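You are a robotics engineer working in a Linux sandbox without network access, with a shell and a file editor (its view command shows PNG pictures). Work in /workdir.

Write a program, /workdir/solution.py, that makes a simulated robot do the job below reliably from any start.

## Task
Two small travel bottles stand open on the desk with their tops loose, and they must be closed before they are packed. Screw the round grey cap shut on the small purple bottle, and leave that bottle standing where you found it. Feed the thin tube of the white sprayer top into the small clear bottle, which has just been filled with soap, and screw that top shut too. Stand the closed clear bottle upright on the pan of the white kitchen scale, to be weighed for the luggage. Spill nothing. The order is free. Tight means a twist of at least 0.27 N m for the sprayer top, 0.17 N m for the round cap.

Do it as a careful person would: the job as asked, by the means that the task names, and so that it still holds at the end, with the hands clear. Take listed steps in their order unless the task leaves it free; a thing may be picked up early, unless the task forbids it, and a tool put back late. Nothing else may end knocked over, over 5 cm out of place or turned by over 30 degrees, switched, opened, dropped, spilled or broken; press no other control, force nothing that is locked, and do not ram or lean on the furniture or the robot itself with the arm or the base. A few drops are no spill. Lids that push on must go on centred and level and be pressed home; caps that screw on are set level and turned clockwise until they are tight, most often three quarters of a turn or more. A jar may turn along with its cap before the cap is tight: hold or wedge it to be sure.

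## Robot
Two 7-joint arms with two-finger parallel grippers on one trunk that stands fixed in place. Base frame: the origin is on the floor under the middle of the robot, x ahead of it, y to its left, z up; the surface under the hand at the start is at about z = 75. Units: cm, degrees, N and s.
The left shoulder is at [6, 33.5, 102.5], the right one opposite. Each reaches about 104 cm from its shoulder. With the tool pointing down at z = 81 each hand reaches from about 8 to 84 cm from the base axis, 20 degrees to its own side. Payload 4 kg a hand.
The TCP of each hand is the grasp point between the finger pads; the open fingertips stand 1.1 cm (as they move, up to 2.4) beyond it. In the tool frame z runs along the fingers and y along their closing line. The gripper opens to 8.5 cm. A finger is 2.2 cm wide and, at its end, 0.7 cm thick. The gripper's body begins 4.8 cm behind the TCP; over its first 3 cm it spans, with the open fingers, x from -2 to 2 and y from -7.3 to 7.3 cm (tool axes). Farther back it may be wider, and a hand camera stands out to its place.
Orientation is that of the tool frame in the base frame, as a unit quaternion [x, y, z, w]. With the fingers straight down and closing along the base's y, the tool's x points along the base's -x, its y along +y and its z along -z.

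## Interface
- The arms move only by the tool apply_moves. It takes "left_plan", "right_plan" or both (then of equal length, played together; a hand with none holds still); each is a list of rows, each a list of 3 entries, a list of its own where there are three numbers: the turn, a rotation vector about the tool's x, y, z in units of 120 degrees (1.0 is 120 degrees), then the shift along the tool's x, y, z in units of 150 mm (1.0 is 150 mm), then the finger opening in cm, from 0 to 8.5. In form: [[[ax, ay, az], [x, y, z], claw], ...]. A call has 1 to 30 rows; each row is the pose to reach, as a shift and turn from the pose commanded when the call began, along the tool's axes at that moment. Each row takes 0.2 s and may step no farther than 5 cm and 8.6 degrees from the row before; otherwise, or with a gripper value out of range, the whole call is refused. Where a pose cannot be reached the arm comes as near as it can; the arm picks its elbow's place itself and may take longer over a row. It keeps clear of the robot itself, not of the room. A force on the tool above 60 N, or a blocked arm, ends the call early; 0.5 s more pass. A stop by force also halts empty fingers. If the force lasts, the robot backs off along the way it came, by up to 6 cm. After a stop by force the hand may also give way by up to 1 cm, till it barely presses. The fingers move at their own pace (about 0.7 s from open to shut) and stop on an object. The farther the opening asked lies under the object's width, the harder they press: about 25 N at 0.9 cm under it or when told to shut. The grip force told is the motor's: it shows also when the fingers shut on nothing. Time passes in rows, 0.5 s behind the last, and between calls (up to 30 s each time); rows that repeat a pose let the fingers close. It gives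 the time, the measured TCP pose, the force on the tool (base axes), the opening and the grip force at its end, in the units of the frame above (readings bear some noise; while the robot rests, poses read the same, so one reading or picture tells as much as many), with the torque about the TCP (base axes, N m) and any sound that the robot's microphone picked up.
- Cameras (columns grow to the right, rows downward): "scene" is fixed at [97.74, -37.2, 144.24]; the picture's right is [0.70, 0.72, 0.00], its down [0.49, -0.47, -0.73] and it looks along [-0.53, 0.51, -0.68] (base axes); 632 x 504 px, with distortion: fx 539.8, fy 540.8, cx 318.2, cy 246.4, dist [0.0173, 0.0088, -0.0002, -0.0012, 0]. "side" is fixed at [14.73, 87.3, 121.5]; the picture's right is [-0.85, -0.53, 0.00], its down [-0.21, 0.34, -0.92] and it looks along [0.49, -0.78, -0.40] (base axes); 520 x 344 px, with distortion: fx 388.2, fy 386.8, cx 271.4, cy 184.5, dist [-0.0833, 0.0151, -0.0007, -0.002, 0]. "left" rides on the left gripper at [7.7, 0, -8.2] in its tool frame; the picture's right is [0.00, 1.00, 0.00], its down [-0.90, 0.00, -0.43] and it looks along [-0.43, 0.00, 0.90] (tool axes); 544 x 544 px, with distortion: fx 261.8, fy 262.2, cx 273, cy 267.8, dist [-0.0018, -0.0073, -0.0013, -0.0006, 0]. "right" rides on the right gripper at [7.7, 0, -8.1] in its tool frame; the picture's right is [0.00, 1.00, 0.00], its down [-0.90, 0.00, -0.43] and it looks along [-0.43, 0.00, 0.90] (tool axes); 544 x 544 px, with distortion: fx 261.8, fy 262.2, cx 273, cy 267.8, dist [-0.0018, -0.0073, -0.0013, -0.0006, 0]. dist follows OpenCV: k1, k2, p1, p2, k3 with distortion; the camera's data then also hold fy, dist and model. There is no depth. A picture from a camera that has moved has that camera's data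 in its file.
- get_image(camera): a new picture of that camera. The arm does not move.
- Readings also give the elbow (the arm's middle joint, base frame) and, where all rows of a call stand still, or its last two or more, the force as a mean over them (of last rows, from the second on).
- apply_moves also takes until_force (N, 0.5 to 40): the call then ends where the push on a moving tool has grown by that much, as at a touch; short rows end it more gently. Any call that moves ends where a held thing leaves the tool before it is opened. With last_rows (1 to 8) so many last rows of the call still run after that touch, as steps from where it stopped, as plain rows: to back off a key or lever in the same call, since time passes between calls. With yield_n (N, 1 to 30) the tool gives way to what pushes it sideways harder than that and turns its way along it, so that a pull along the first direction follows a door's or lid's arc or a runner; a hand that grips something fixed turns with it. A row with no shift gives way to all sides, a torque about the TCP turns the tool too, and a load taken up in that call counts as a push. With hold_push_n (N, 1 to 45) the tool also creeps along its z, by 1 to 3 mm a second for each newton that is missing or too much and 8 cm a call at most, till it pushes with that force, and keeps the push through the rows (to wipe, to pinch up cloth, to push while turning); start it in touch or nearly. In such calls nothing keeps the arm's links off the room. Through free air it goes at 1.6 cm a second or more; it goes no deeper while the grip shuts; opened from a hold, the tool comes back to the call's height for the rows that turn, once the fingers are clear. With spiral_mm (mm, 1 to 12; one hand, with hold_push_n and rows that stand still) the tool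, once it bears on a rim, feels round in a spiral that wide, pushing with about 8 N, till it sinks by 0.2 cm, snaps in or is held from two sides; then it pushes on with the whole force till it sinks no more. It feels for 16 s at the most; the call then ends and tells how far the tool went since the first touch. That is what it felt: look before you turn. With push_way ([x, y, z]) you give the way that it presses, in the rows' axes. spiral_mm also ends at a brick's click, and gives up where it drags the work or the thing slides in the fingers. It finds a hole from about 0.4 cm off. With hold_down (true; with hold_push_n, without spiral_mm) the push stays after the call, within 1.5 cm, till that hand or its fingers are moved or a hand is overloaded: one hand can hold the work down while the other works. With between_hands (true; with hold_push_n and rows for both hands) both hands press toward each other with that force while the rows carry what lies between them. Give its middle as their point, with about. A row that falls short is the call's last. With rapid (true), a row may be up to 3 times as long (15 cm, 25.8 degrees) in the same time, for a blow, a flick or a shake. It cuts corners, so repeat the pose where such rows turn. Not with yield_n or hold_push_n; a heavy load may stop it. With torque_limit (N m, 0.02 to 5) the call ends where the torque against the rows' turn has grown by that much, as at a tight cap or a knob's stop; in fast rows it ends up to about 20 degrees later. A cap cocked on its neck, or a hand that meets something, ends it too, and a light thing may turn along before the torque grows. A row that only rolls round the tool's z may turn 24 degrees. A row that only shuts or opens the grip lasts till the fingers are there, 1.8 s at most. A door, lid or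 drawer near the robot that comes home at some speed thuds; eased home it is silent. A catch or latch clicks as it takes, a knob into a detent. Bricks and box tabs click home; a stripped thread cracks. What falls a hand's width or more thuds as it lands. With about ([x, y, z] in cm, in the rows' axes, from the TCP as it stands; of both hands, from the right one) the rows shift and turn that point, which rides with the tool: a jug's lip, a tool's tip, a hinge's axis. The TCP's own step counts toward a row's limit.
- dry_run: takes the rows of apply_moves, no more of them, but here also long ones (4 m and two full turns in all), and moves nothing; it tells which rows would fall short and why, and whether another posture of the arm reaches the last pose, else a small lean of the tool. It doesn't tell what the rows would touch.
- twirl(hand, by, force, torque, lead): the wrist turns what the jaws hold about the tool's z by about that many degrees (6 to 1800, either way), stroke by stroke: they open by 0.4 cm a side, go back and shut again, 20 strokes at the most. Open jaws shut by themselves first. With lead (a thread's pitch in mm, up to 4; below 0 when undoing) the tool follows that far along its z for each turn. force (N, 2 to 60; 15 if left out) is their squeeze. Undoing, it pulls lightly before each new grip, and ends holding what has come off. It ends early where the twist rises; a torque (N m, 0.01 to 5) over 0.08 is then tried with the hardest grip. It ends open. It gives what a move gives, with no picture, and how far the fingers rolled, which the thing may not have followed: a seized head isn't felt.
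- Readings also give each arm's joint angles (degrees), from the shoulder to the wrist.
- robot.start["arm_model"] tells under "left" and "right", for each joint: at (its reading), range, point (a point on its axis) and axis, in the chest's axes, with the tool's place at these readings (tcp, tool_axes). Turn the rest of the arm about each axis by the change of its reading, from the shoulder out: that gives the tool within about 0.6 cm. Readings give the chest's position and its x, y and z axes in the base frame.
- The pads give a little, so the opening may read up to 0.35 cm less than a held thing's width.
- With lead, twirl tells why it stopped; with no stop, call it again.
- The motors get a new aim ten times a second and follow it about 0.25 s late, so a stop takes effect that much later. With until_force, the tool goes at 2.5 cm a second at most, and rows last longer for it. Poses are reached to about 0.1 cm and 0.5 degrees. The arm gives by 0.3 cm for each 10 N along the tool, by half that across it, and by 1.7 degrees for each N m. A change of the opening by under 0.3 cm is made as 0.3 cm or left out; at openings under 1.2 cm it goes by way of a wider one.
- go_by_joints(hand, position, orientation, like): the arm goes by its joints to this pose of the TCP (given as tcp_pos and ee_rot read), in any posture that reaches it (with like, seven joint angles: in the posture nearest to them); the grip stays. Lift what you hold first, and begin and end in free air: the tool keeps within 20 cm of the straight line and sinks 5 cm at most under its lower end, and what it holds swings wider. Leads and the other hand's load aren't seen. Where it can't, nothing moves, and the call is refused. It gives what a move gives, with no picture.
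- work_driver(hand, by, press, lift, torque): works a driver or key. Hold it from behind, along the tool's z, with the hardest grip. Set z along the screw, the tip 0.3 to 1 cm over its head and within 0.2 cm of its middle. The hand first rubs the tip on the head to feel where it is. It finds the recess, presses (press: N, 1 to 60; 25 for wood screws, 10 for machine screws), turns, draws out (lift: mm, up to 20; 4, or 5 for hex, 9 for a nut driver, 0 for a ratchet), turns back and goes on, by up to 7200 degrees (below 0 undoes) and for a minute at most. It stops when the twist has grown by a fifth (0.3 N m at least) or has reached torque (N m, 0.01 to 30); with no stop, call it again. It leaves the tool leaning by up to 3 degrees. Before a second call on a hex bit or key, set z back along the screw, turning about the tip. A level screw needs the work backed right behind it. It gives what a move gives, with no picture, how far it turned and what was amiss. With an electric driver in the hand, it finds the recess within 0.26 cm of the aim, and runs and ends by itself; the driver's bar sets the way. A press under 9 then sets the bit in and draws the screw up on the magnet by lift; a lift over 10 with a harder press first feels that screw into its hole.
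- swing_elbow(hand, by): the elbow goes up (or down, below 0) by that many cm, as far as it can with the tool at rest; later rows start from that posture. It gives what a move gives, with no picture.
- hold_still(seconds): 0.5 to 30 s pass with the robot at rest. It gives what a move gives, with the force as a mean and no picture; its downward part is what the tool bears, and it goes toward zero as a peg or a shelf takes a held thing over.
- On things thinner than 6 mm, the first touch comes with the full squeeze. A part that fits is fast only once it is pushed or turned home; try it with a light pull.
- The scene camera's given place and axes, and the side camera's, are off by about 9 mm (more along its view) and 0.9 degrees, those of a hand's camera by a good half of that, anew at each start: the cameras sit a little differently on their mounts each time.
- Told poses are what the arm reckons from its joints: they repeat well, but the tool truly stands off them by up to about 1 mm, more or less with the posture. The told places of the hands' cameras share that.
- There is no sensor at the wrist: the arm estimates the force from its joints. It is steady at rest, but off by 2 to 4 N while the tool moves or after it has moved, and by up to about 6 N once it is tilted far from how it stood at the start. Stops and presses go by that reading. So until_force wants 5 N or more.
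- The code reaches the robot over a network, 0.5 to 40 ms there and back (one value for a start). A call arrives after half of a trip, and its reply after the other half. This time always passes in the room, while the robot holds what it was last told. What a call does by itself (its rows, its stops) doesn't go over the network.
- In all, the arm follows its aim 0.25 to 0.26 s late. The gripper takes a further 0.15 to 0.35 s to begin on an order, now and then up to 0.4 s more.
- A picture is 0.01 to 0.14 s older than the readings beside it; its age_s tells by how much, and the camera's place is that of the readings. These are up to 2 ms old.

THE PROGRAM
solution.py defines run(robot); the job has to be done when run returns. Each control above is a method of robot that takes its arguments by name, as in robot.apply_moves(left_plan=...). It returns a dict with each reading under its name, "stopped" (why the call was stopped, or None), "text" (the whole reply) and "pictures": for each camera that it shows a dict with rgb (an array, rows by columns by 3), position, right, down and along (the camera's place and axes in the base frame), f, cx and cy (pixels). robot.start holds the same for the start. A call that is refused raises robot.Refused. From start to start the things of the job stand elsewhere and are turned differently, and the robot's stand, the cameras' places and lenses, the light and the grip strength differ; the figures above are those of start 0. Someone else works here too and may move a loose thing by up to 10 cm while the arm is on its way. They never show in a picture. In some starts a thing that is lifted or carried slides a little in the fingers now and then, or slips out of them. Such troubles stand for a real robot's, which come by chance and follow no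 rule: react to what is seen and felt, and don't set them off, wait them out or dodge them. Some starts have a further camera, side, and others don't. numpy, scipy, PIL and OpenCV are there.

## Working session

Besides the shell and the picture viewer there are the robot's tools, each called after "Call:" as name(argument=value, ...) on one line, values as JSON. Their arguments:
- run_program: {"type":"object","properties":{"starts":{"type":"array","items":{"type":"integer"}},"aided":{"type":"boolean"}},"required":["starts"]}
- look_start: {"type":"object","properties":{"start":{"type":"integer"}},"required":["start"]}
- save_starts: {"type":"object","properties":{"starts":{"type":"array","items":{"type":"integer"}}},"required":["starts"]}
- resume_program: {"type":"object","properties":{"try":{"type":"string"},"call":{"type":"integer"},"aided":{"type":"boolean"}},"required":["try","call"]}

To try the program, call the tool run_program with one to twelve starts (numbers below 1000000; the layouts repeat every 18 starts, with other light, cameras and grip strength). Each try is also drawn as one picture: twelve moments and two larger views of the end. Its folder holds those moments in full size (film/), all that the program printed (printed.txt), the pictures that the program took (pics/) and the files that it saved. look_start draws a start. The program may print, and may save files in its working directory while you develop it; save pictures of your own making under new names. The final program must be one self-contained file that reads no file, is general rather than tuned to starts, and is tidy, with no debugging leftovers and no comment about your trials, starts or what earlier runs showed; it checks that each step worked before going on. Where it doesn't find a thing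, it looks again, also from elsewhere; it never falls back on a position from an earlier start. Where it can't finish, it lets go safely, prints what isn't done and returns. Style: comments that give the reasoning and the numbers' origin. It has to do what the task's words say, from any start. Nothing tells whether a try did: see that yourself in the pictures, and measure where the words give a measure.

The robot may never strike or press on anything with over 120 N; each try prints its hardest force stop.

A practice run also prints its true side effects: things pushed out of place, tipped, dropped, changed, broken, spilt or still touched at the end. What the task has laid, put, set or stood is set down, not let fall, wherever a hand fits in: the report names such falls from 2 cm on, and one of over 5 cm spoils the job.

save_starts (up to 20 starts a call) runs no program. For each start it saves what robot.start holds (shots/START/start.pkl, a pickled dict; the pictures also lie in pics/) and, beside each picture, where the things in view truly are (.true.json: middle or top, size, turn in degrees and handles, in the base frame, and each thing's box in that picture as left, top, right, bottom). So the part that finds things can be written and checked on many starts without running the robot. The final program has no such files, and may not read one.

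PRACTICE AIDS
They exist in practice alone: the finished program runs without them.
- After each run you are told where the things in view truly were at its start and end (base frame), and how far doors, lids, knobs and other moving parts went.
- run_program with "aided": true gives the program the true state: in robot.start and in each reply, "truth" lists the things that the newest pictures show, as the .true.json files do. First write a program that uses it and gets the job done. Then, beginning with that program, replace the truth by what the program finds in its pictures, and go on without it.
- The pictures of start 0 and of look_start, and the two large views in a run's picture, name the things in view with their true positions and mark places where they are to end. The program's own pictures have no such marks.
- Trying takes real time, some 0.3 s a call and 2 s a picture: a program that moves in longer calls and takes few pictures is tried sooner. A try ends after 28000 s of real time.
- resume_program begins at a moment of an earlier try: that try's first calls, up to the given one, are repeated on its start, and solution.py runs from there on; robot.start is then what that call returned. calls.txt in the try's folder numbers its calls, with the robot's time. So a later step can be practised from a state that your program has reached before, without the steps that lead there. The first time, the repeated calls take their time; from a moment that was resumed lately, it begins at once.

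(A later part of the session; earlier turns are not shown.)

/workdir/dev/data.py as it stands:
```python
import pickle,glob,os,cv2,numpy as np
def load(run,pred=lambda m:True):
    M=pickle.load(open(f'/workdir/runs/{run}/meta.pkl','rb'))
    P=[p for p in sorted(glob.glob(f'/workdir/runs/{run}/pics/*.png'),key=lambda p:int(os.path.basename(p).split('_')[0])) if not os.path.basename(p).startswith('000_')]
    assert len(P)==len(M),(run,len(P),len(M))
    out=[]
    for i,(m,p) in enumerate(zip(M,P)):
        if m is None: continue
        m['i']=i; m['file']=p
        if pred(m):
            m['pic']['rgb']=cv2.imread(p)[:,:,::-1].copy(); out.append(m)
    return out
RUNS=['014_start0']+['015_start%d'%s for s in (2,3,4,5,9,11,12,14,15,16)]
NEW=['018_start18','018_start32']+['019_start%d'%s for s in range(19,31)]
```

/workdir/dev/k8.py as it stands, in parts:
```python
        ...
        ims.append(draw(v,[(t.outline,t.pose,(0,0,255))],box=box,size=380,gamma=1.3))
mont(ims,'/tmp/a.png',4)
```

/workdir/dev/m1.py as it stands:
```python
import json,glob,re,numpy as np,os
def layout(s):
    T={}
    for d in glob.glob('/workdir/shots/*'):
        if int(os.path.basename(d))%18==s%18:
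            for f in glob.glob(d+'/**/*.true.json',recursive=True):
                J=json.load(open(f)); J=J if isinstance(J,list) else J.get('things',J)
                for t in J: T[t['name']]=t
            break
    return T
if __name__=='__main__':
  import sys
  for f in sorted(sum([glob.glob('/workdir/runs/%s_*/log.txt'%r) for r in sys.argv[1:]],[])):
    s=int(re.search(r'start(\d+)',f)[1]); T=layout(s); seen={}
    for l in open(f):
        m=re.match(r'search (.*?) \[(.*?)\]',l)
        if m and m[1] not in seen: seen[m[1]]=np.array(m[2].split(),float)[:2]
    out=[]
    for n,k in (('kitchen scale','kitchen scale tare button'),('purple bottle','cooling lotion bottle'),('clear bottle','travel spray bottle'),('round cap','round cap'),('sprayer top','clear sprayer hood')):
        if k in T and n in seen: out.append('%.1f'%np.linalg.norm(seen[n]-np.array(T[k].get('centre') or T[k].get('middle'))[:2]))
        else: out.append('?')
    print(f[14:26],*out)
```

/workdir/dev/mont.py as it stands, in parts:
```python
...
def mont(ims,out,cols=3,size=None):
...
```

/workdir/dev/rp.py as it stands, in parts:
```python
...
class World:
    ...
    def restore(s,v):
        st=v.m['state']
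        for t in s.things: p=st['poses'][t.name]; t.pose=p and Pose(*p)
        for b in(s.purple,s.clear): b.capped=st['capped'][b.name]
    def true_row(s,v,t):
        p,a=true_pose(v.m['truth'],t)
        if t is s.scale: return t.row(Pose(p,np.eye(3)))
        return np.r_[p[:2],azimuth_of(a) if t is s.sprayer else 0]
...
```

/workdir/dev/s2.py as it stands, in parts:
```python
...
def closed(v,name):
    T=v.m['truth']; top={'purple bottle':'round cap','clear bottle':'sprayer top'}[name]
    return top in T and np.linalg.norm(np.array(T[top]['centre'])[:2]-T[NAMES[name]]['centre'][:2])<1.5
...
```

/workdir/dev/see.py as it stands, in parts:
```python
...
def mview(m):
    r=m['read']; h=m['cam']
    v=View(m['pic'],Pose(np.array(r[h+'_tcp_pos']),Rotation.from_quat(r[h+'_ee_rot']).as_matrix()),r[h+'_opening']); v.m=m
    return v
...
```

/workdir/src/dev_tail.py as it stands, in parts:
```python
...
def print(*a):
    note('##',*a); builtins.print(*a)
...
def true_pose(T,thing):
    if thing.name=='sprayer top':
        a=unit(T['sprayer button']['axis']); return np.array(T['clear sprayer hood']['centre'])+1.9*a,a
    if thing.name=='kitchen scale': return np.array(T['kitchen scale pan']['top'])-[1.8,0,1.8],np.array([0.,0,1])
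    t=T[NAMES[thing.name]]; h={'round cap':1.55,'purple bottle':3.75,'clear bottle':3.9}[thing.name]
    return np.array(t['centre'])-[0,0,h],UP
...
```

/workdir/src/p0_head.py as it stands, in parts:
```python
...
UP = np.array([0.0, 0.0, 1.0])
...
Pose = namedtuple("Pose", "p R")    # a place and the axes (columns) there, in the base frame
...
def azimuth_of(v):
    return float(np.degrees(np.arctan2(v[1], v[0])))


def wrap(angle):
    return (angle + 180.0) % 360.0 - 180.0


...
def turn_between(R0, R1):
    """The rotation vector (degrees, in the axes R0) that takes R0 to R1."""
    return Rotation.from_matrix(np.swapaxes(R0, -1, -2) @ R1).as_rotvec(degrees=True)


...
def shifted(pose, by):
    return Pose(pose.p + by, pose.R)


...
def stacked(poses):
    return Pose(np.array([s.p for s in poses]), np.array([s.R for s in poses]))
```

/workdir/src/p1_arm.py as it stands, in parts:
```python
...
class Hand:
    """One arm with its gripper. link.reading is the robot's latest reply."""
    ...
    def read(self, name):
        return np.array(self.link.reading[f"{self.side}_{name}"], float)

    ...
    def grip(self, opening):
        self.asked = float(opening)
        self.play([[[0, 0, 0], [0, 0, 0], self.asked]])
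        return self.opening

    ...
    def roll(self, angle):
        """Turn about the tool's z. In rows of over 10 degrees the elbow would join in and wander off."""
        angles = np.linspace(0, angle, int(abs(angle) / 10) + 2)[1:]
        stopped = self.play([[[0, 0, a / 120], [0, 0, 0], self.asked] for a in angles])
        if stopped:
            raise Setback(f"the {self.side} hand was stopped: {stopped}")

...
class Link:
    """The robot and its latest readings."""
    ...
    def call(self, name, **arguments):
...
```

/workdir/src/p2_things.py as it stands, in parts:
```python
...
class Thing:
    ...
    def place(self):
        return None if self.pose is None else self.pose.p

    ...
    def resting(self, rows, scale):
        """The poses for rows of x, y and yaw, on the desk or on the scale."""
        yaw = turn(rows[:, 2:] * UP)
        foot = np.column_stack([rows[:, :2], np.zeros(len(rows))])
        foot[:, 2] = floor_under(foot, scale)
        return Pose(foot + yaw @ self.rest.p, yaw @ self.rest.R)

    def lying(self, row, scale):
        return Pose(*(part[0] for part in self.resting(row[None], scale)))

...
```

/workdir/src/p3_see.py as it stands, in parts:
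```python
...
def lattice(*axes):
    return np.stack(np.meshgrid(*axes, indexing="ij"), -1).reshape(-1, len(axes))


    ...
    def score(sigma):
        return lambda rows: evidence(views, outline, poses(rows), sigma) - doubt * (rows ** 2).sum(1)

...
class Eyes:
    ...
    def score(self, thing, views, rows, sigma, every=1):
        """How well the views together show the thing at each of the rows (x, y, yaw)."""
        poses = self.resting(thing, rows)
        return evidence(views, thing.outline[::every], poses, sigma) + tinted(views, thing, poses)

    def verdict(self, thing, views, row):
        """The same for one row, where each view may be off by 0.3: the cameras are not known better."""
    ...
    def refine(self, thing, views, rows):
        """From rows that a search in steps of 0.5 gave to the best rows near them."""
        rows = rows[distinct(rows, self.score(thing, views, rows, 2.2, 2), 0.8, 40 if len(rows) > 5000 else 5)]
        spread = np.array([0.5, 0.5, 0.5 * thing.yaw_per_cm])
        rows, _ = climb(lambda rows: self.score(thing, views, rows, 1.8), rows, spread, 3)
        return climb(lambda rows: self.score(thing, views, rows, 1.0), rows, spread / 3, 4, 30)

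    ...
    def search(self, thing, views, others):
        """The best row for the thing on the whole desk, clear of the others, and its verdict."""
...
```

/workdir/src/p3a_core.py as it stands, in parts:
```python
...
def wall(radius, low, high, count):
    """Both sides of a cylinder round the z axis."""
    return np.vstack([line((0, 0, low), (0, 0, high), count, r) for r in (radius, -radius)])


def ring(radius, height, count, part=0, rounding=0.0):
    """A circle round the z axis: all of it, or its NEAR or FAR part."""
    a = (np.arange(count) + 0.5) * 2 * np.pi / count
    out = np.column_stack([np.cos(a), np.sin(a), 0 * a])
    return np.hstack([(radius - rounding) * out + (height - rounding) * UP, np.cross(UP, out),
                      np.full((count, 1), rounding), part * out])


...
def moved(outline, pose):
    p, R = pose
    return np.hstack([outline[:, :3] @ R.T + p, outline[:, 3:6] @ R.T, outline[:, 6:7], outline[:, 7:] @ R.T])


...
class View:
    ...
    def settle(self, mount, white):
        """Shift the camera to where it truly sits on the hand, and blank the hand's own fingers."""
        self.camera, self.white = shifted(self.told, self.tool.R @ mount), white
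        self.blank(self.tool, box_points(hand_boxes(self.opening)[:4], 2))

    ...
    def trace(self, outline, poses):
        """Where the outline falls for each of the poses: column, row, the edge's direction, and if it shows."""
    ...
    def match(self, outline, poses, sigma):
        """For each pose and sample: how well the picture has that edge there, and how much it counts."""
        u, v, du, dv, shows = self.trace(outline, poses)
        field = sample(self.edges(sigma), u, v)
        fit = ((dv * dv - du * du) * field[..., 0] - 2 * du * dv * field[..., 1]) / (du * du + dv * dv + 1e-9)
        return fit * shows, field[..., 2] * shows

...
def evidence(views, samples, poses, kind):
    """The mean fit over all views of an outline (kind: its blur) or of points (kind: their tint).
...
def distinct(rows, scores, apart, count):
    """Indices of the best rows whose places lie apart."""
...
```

```bash
cd /workdir; nproc; cat > dev/k10.py <<'E'
exec(open('/workdir/dev/rp.py').read())
from m1 import layout
import re,multiprocessing as mp
cv2.setNumThreads(1)
def job(run):
    s=int(re.search(r'start(\d+)',run)[1]); T=layout(s)
    w=World(run,lambda m:'survey' in m['tag'] and m['i']<12); V=w.views; t=w.sprayer
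    p,a=true_pose(T,t); true=np.r_[p[:2],azimuth_of(a)]; out=[]
    for blank in (0,1):
        if blank:
            for b in (w.purple,w.clear):
                q,_=true_pose(T,b); box=q+lattice([-1.4,1.4],[-1.4,1.4],[1.5,7.5])
                for v in V: v.blank(Pose(np.zeros(3),np.eye(3)),box)
        pts,tint,_=t.spots[0]
        places = lattice(np.arange(28.0, 102.0, 0.5), np.arange(-52.0, 62.0, 0.5), [0.0]); places=places[np.linalg.norm(places,axis=1)<88]; places = places[evidence(V, pts, w.eyes.resting(t, places), tint) > 0.25]
        rows = (places[:, None] + np.outer(t.yaws, UP)).reshape(-1, 3)
        rough=np.concatenate([w.eyes.score(t,V,p,3.0,3) for p in np.array_split(rows,24)])
        top=rows[np.argsort(-rough)[:20000]]; sc=w.eyes.score(t,V,top,2.2,2)
        for apart in (0.8,1.3):
            d=top[distinct(top,sc,apart,300)]; ok=(np.linalg.norm(d[:,:2]-true[:2],axis=1)<1.0)&(np.abs(wrap(d[:,2]-true[2]))<25)
            out.append(np.flatnonzero(ok)[0] if ok.any() else -1)
        out.append('%.2f'%w.eyes.verdict(t,V,true))
    return run,s%18,*out
runs=NEW+sorted(os.path.basename(d) for d in glob.glob('/workdir/runs/02[35]_*'))
with mp.Pool(4) as P:
    for r in P.imap(job,runs): print(*r)
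E
time timeout 570 python dev/k10.py
```

```text
2
018_start18 0 0 0 0.93 0 0 0.94
018_start32 14 13 12 0.71 8 6 0.73
019_start19 1 0 0 0.89 0 0 0.89
019_start20 2 0 0 0.87 0 0 0.87
019_start21 3 0 0 0.98 0 0 0.98
019_start22 4 0 0 0.93 0 0 0.93
019_start23 5 0 0 0.90 0 0 0.90
019_start24 6 0 0 0.87 0 0 0.87
019_start25 7 0 0 0.85 0 0 0.85
019_start26 8 9 6 0.82 9 6 0.82
019_start27 9 0 0 0.93 0 0 0.93
019_start28 10 0 0 0.89 0 0 0.89
019_start29 11 0 0 0.95 0 0 0.95
019_start30 12 0 0 0.95 0 0 0.95
023_start33 15 1 1 0.90 1 1 0.90
023_start34 16 0 0 0.95 2 1 0.95
023_start37 1 0 0 0.91 0 0 0.91
023_start41 5 0 0 0.93 0 0 0.93
023_start42 6 0 0 0.84 0 0 0.84
023_start47 11 0 0 0.91 0 0 0.92
025_start35 17 0 0 0.92 0 0 0.92
025_start36 0 2 1 0.90 2 1 0.90
025_start38 2 0 0 0.96 0 0 0.96
025_start39 3 0 0 0.88 0 0 0.89
025_start40 4 0 0 0.95 0 0 0.95
025_start43 7 0 0 0.88 0 0 0.89
025_start44 8 0 0 0.85 0 0 0.85
025_start45 9 4 2 0.81 4 2 0.81
025_start46 10 0 0 0.97 0 0 0.97
025_start48 12 0 0 0.90 0 0 0.90
025_start49 13 2 2 0.93 2 2 0.93
025_start50 14 127 80 0.65 88 57 0.69
real	3m25.642s
user	6m37.308s
sys	0m3.658s
```

```bash
cd /workdir; cat > dev/k11.py <<'E'
exec(open('/workdir/dev/rp.py').read())
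import re
runs=NEW+sorted(os.path.basename(d) for d in glob.glob('/workdir/runs/02[35]_*'))
D=[]
for run in runs:
    M=pickle.load(open(f'/workdir/runs/{run}/meta.pkl','rb')); last=[m for m in M if m][-1]
    w=World(run,lambda m:m['state']['capped']['clear bottle'] and m['tag'].startswith(('carry ','look check','grasp hold','look survey','<list')))
    for v in w.views:
        w.restore(v); w.clear.tight=True; t=w.clear
        if t.pose is None or not(35<t.place[0]<70) or t.place[1]<-30: continue
        row=t.row(t.pose); u,vv,*_=v.trace(t.outline,stacked([t.pose]))
        if not(30<u.mean()<510 and 30<vv.mean()<400): continue
        if v.m['truth']: row=w.true_row(v,t)
        sl=np.linspace(-0.5,0.5,21); rows=row+lattice(sl,sl,[0]); sc=w.eyes.score(t,[v],rows,1.0); row=rows[sc.argmax()]
        pose=t.lying(row,w.scale); ray=pose.p+6*UP-v.camera.p
        ver=w.eyes.verdict(t,[v],row)
        D.append(dict(run=run,i=v.i,tag=v.tag,pose=tuple(pose),dist=np.linalg.norm(ray),el=np.degrees(np.arcsin(-ray[2]/np.linalg.norm(ray))),ver=ver,m=v.m,cam=w.eyes.cameras[v.m['cam']]))
pickle.dump(D,open('/tmp/closed.pkl','wb'))
import collections
G=collections.defaultdict(list)
for d in D: G[d['tag']].append((d['dist'],d['el'],d['ver']))
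for k,a in G.items(): a=np.array(a); print(k,len(a),a.mean(0).round(2),np.sort(a[:,2])[:6].round(2))
E
time python dev/k11.py
```

```text
look survey 24 [22.27 64.24  0.65] [0.5  0.52 0.54 0.57 0.57 0.6 ]
grasp hold 42 [15.44 66.43  0.56] [0.27 0.29 0.29 0.3  0.31 0.36]
carry carry_on 31 [19.54 63.25  0.62] [0.42 0.49 0.5  0.5  0.5  0.53]
look check_weighing 18 [20.58 65.86  0.67] [0.37 0.43 0.49 0.5  0.64 0.65]
real	0m10.364s
user	0m9.618s
sys	0m1.111s
```

```bash
cd /workdir; cat > dev/k12.py <<'E'
exec(open('/workdir/dev/rp.py').read())
D=pickle.load(open('/tmp/closed.pkl','rb')); V=[]
for d in D:
    v=mview(d['m']); v.settle(*d['cam']); v.pose=Pose(*d['pose']); v.d=d; V.append(v)
V=[v for v in V if v.d['dist']>14]
print(len(V))
def fit(o):
    f=[v.match(o,stacked([v.pose]),1.0) for v in V]; return np.array([a.sum()/max(b.sum(),1e-6) for a,b in f])
if __name__=='__main__':
    ims=[]
    for part,name in ((NEAR,'near'),(FAR,'far')):
        zs=np.arange(0,11.2,0.1); rs=np.arange(0.3,1.7,0.04)
        A=np.array([[fit(ring(r,z,12,part)).mean() for r in rs] for z in zs[::-1]])
        im=cv2.applyColorMap(np.clip(A*400,0,255).astype(np.uint8),cv2.COLORMAP_JET); im=cv2.resize(im,None,fx=8,fy=8,interpolation=cv2.INTER_NEAREST)
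        for z in range(11): cv2.putText(im,str(z),(0,int((11.1-z)*80)+8),0,0.5,(255,255,255))
        for r in (0.5,1.0,1.5): cv2.putText(im,str(r),(int((r-.3)/.04*8),12),0,0.4,(255,255,255))
        ims.append(im)
        from scipy.ndimage import maximum_filter
        pk=np.argwhere((A==maximum_filter(A,3))&(A>0.35)); print(name,[(round(rs[j],2),round(zs[::-1][i],1),round(A[i,j],2)) for i,j in pk])
    A=np.array([[fit(wall(r,z-.1,z+.1,1)).mean() for r in rs] for z in zs[::-1]])
    im=cv2.applyColorMap(np.clip(A*400,0,255).astype(np.uint8),cv2.COLORMAP_JET); ims.append(cv2.resize(im,None,fx=8,fy=8,interpolation=cv2.INTER_NEAREST))
    print('wall',[(round(z,1),round(rs[a.argmax()],2),round(a.max(),2)) for z,a in zip(zs[::-1],A)][::5])
    mont(ims,'/tmp/a.png',3)
E
time python dev/k12.py | sed 's/np.float[0-9]*//g'
```

```text
99
near [((0.94), (10.6), (0.45)), ((0.58), (10.0), (0.51)), ((0.74), (9.3), (0.51)), ((0.62), (9.1), (0.54)), ((0.78), (8.8), (0.54)), ((0.98), (8.4), (0.6)), ((1.22), (8.4), (0.57)), ((1.22), (6.9), (0.6)), ((1.38), (5.4), (0.55)), ((1.22), (4.4), (0.47)), ((1.46), (3.1), (0.42)), ((1.42), (0.2), (0.62))]
far [((0.94), (10.5), (0.39)), ((0.54), (10.1), (0.45)), ((0.66), (9.9), (0.43))]
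wall [((11.1), (0.86), (0.11)), ((10.6), (0.9), (0.59)), ((10.1), (0.9), (0.59)), ((9.6), (0.86), (0.51)), ((9.1), (0.78), (0.67)), ((8.6), (0.74), (0.68)), ((8.1), (0.94), (0.75)), ((7.6), (1.22), (0.67)), ((7.1), (1.22), (0.67)), ((6.6), (1.18), (0.54)), ((6.1), (1.18), (0.32)), ((5.6), (1.34), (0.42)), ((5.1), (1.34), (0.62)), ((4.6), (1.3), (0.51)), ((4.1), (1.46), (0.36)), ((3.6), (1.22), (0.61)), ((3.1), (1.46), (0.61)), ((2.6), (1.46), (0.66)), ((2.1), (1.42), (0.66)), ((1.6), (1.42), (0.68)), ((1.1), (1.42), (0.73)), ((0.6), (1.42), (0.78)), ((0.1), (1.42), (0.78))]
real	1m32.853s
user	1m31.646s
sys	0m0.430s
```

View /tmp/a.png

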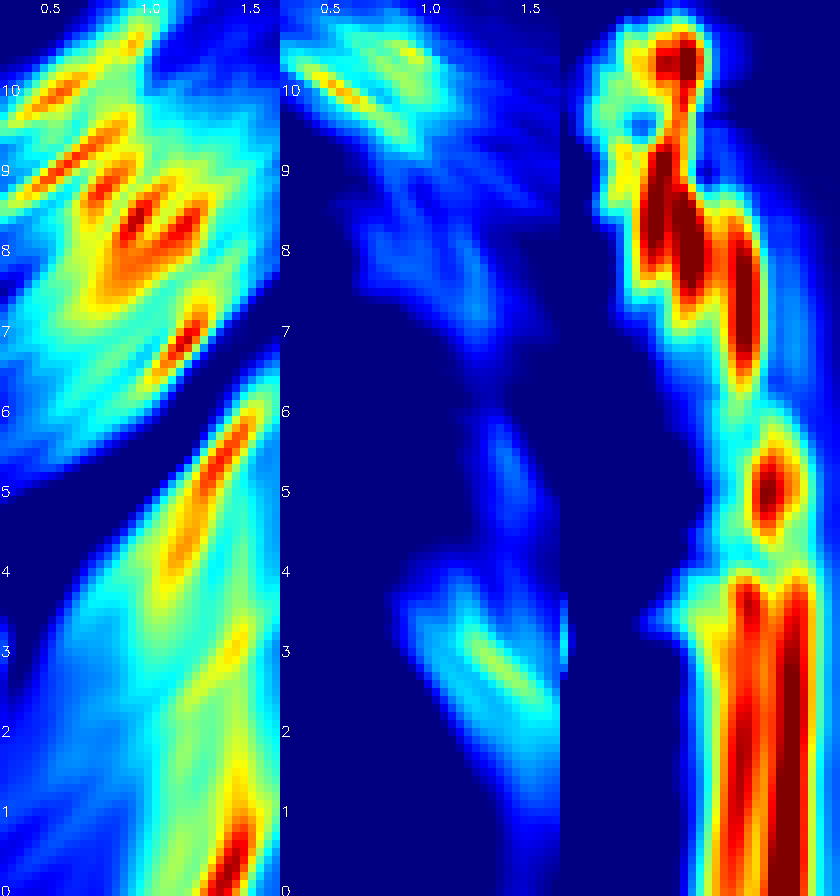

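```bash
cd /workdir; cat > dev/k13.py <<'E'
exec(open('/workdir/dev/k12.py').read().split("if __name__")[0])
w=World('025_start35',lambda m:False); t=w.clear; t.capped=t.tight=True
A=t.outline; head=moved(t.top.head,shifted(t.top.seat,-t.top.SINK*UP))
B=np.vstack([wall(1.42, 0.1, 3.3, 6), wall(1.34, 4.7, 5.3, 1), wall(1.22, 6.8, 8.0, 3), wall(0.92, 8.2, 10.6, 4), ring(1.42, 0.2, 16, NEAR), ring(1.38, 5.4, 14, NEAR), ring(1.22, 6.9, 14, NEAR), ring(1.22, 8.35, 10, NEAR), ring(0.98, 8.4, 8, NEAR), ring(0.94, 10.55, 10), ring(0.56, 10.05, 8)])
C=np.vstack([wall(1.42,0.1,3.4,6),wall(1.34, 4.7, 5.3, 1),ring(1.43,0.25,16,NEAR),ring(1.38,5.4,16,NEAR),head])
class T(Thing):
    spots=t.spots; name='x'; radius=1.45
def note(*a): pass
if __name__=='__main__':
  for nm,o in (('A',A),('B',B),('C',C)):
    x=T(); x.outline=o; r=[]
    for v in V:
        w.scale.pose=None
        x.rest=Pose((v.pose.p[2]-75)*UP,np.eye(3)); r.append(w.eyes.verdict(x,[v],v.pose.p*[1,1,0]))
    print(nm,len(o),'%.2f'%np.mean(r),np.sort(r)[:8].round(2))
  for run in ('025_start35','025_start39','025_start43'):
    W=World(run,lambda m:'survey' in m['tag'] and m['state']['capped']['clear bottle']); 
    idx=[v.i for v in W.views]; groups=np.split(np.array(W.views,object),np.flatnonzero(np.diff(idx)>1)+1)
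    for g in list(groups)[:2]:
        g=list(g)[:12]; W.restore(g[0]); true=W.clear.place
        if run.endswith('35') and g[0].i>122: true=np.array([59.9,30.3,0])
        for nm,o in (('A',A),('B',B),('C',C)):
            x=T(); x.outline=o
            places = lattice(np.arange(28.0, 102.0, 0.5), np.arange(-52.0, 62.0, 0.5), [0.0])
            rough=W.eyes.score(x,g,places,3.0,3); out=[]
            d=np.linalg.norm(places[:,:2]-true[:2],axis=1)
            for sel in (d<1.2,(d>2.5)&(d<13),d>2.5):
                P=places[sel]; rows,_=W.eyes.refine(x,g,P[np.argsort(-rough[sel])[:20000]]); dd=np.linalg.norm(rows[:,:2]-true[:2],axis=1)
                out.append(max([W.eyes.verdict(x,g,r) for r,e in zip(rows,dd) if (e<1)==(not out)]+[0]))
            print(run,g[0].i,nm,np.round(out,2))
E
time python dev/k13.py
```

```text
99
A 114 0.63 [0.37 0.43 0.48 0.49 0.49 0.5  0.5  0.5 ]
B 108 0.68 [0.2  0.28 0.3  0.38 0.52 0.52 0.54 0.54]
C 100 0.68 [0.2  0.26 0.3  0.38 0.51 0.52 0.53 0.53]
025_start35 106 A [0.68 0.25 0.49]
025_start35 106 B [0.81 0.17 0.53]
025_start35 106 C [0.81 0.2  0.56]
025_start35 127 A [0.56 0.22 0.49]
025_start35 127 B [0.61 0.25 0.52]
025_start35 127 C [0.62 0.24 0.56]
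025_start39 44 A [0.86 0.25 0.45]
025_start39 44 B [0.89 0.23 0.56]
025_start39 44 C [0.9  0.26 0.56]
025_start39 59 A [0.87 0.24 0.45]
025_start39 59 B [0.9  0.21 0.57]
025_start39 59 C [0.91 0.24 0.57]
025_start43 44 A [0.66 0.2  0.49]
025_start43 44 B [0.78 0.19 0.52]
025_start43 44 C [0.77 0.2  0.53]
025_start43 59 A [0.66 0.21 0.51]
025_start43 59 B [0.78 0.18 0.51]
025_start43 59 C [0.77 0.22 0.54]
real	0m41.083s
user	0m41.342s
sys	0m2.214s
```

```bash
cd /workdir; cat > dev/x_tw.py <<'E'

def run(robot):
    link=Link(robot); hand=Hand(link,'right' if robot.start['right_opening']>3.2 else 'left'); first=hand.pose; o='left' if hand.side=='right' else 'right'
    print('grip',hand.grip(0))
    for by in (80,80,-80,-80,-80,80,80,80):
        back=turn_between(hand.pose.R,first.R)[2]+(80 if by<0 else 0)
        if abs(back)>20: hand.roll(back)
        r=link.call("twirl", hand=hand.side, by=by, force=15, lead=2.5*np.sign(by),**(dict(torque=0.45) if by>0 else {})); hand.asked=hand.opening
        T={t['name']:t for t in robot.get_image(camera=o)['truth']}; A,B=T['sprayer top'],T['travel spray bottle']
        print(by,r['fingers rolled'],r['stopped'],'rel %.0f bot %.0f tilt %d'%(wrap(A['yaw']-B['yaw']),B['yaw'],B['tilt']),A['centre'][2],'z %.2f'%hand.pose.p[2],hand.opening,r[hand.side+'_finger_force'],'roll %.0f'%turn_between(first.R,hand.pose.R)[2])
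E
cd src; cat p0_head.py p1_arm.py ../dev/x_tw.py > ../solution.py; cd ..; grep -h -A0 " ap . n1 " runs/025_start3[689]/log.txt | grep -o " o[0-9.]*/[1-9][0-9]*" | tr '\n' ' '
```

```text
 o3.16/35  o3.03/34  o3.03/34  o2.75/35  o2.75/35  o2.89/35  o2.45/35  o2.45/35  o2.45/35  o2.75/35  o3.04/30  o3.07/30  o3.07/30  o2.84/30  o2.84/30  o2.84/30  o2.44/30  o2.44/30  o2.77/29  o3.03/34  o3.09/35  o3.09/35  o2.85/35  o2.85/34  o2.85/34  o2.43/35  o2.43/35  o2.43/35  o2.88/35  o2.85/35 
```

Call:
resume_program(try="025_start35", call=347, aided=true)

```text
start 35: the program ran to its end; ended at 797 s after 22 calls; force stops 0; side effects: travel is still touched; picture: runs/027_start35/film.png
truly, at the start (base frame, cm): cooling lotion bottle middle [42.8, 19.9, 78.7], turned 51.0 degrees; travel spray bottle middle [74.6, -5.6, 78.9], turned -100.0 degrees; kitchen scale pan top [59.8, 30.3, 76.8], turned -90.0 degrees; kitchen scale tare button middle [49.4, 24.8, 76.9], slid to -0.0 (shut 0.0, open 0.2); kitchen scale middle [58.0, 30.3, 75.9], turned -90.0 degrees; round cap middle [52.0, -12.0, 76.5], turned -90.0 degrees; clear sprayer hood middle [66.5, -7.1, 76.1], turned -24.0 degrees; sprayer button middle [66.5, -7.2, 76.1], slid to -0.0 (shut 0.0, open 0.4); crumpled tissue middle [82.2, 26.9, 75.7], its own corners [[75.5, 28.2, 76.0], [80.8, 20.4, 75.8], [88.8, 24.9, 75.6], [85.3, 33.6, 75.5]], 74% lying open; sprayer top middle [69.1, -3.3, 76.6], turned -24.0 degrees
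truly, at the end (base frame, cm): cooling lotion bottle middle [42.3, 20.0, 78.7], turned 28.0 degrees; travel spray bottle middle [55.8, 0.0, 78.9], turned -97.0 degrees; kitchen scale pan top [59.8, 30.3, 76.8], turned -90.0 degrees; sprayer button middle [55.8, 0.0, 84.7], slid to -0.0 (shut 0.0, open 0.4); clear sprayer hood middle [55.8, 0.0, 84.6], turned -27.0 degrees; sprayer top middle [55.8, 0.0, 80.0], turned -27.0 degrees; round cap middle [42.3, 20.0, 82.9], turned 17.0 degrees; kitchen scale tare button middle [49.4, 24.8, 76.9], slid to -0.0 (shut 0.0, open 0.2); kitchen scale middle [58.0, 30.3, 75.9], turned -90.0 degrees; crumpled tissue middle [82.2, 26.9, 75.7], its own corners [[75.5, 28.2, 76.0], [80.8, 20.4, 75.8], [88.8, 24.9, 75.6], [85.3, 33.6, 75.5]], 74% lying open; pointed cap middle [92.6, -11.5, 84.1], turned -90.0 degrees; saline bottle middle [92.6, -11.5, 78.7], turned -90.0 degrees; leather pouch middle [95.3, 4.8, 78.9]; hand soap pump middle [92.6, -23.6, 93.7], slid to -0.0 (shut 0.0, open 1.3); hand soap bottle middle [93.4, -24.3, 82.8], turned -132.0 degrees; hand soap bottle collar middle [93.4, -24.3, 83.6], turned -132.0 degrees
truly, parts that move: kitchen scale tare button slides from 0 (shut) to 2 (open) mm: -0 at the start, -0 to -0 on the way, -0 at the end; sprayer button slides from 0 (shut) to 4 (open) mm: -0 at the start, -0 to -0 on the way, -0 at the end; hand soap pump slides from 0 (shut) to 13 (open) mm: -0 at the start, -0 to -0 on the way, -0 at the end
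grip 2.44
80 80.0 None rel 150 bot -97 tilt 0 80.1 z 84.47 3.71 0.0 roll 20
80 80.0 None rel 70 bot -97 tilt 0 80.0 z 84.48 3.77 0.0 roll 80
-80 -80.0 None rel 150 bot -97 tilt 0 80.1 z 84.54 3.77 0.1 roll -0
-80 -80.0 None rel -130 bot -97 tilt 0 80.2 z 84.52 3.77 0.0 roll 0
-80 -80.0 None rel -50 bot -97 tilt 0 80.2 z 84.64 3.71 0.1 roll 0
80 80.0 None rel -130 bot -97 tilt 0 80.1 z 84.60 3.71 0.0 roll 80
80 80.0 None rel 150 bot -97 tilt 0 80.1 z 84.54 3.77 0.1 roll 80
80 80.0 None rel 70 bot -97 tilt 0 80.0 z 84.45 3.77 0.1 roll 80
```

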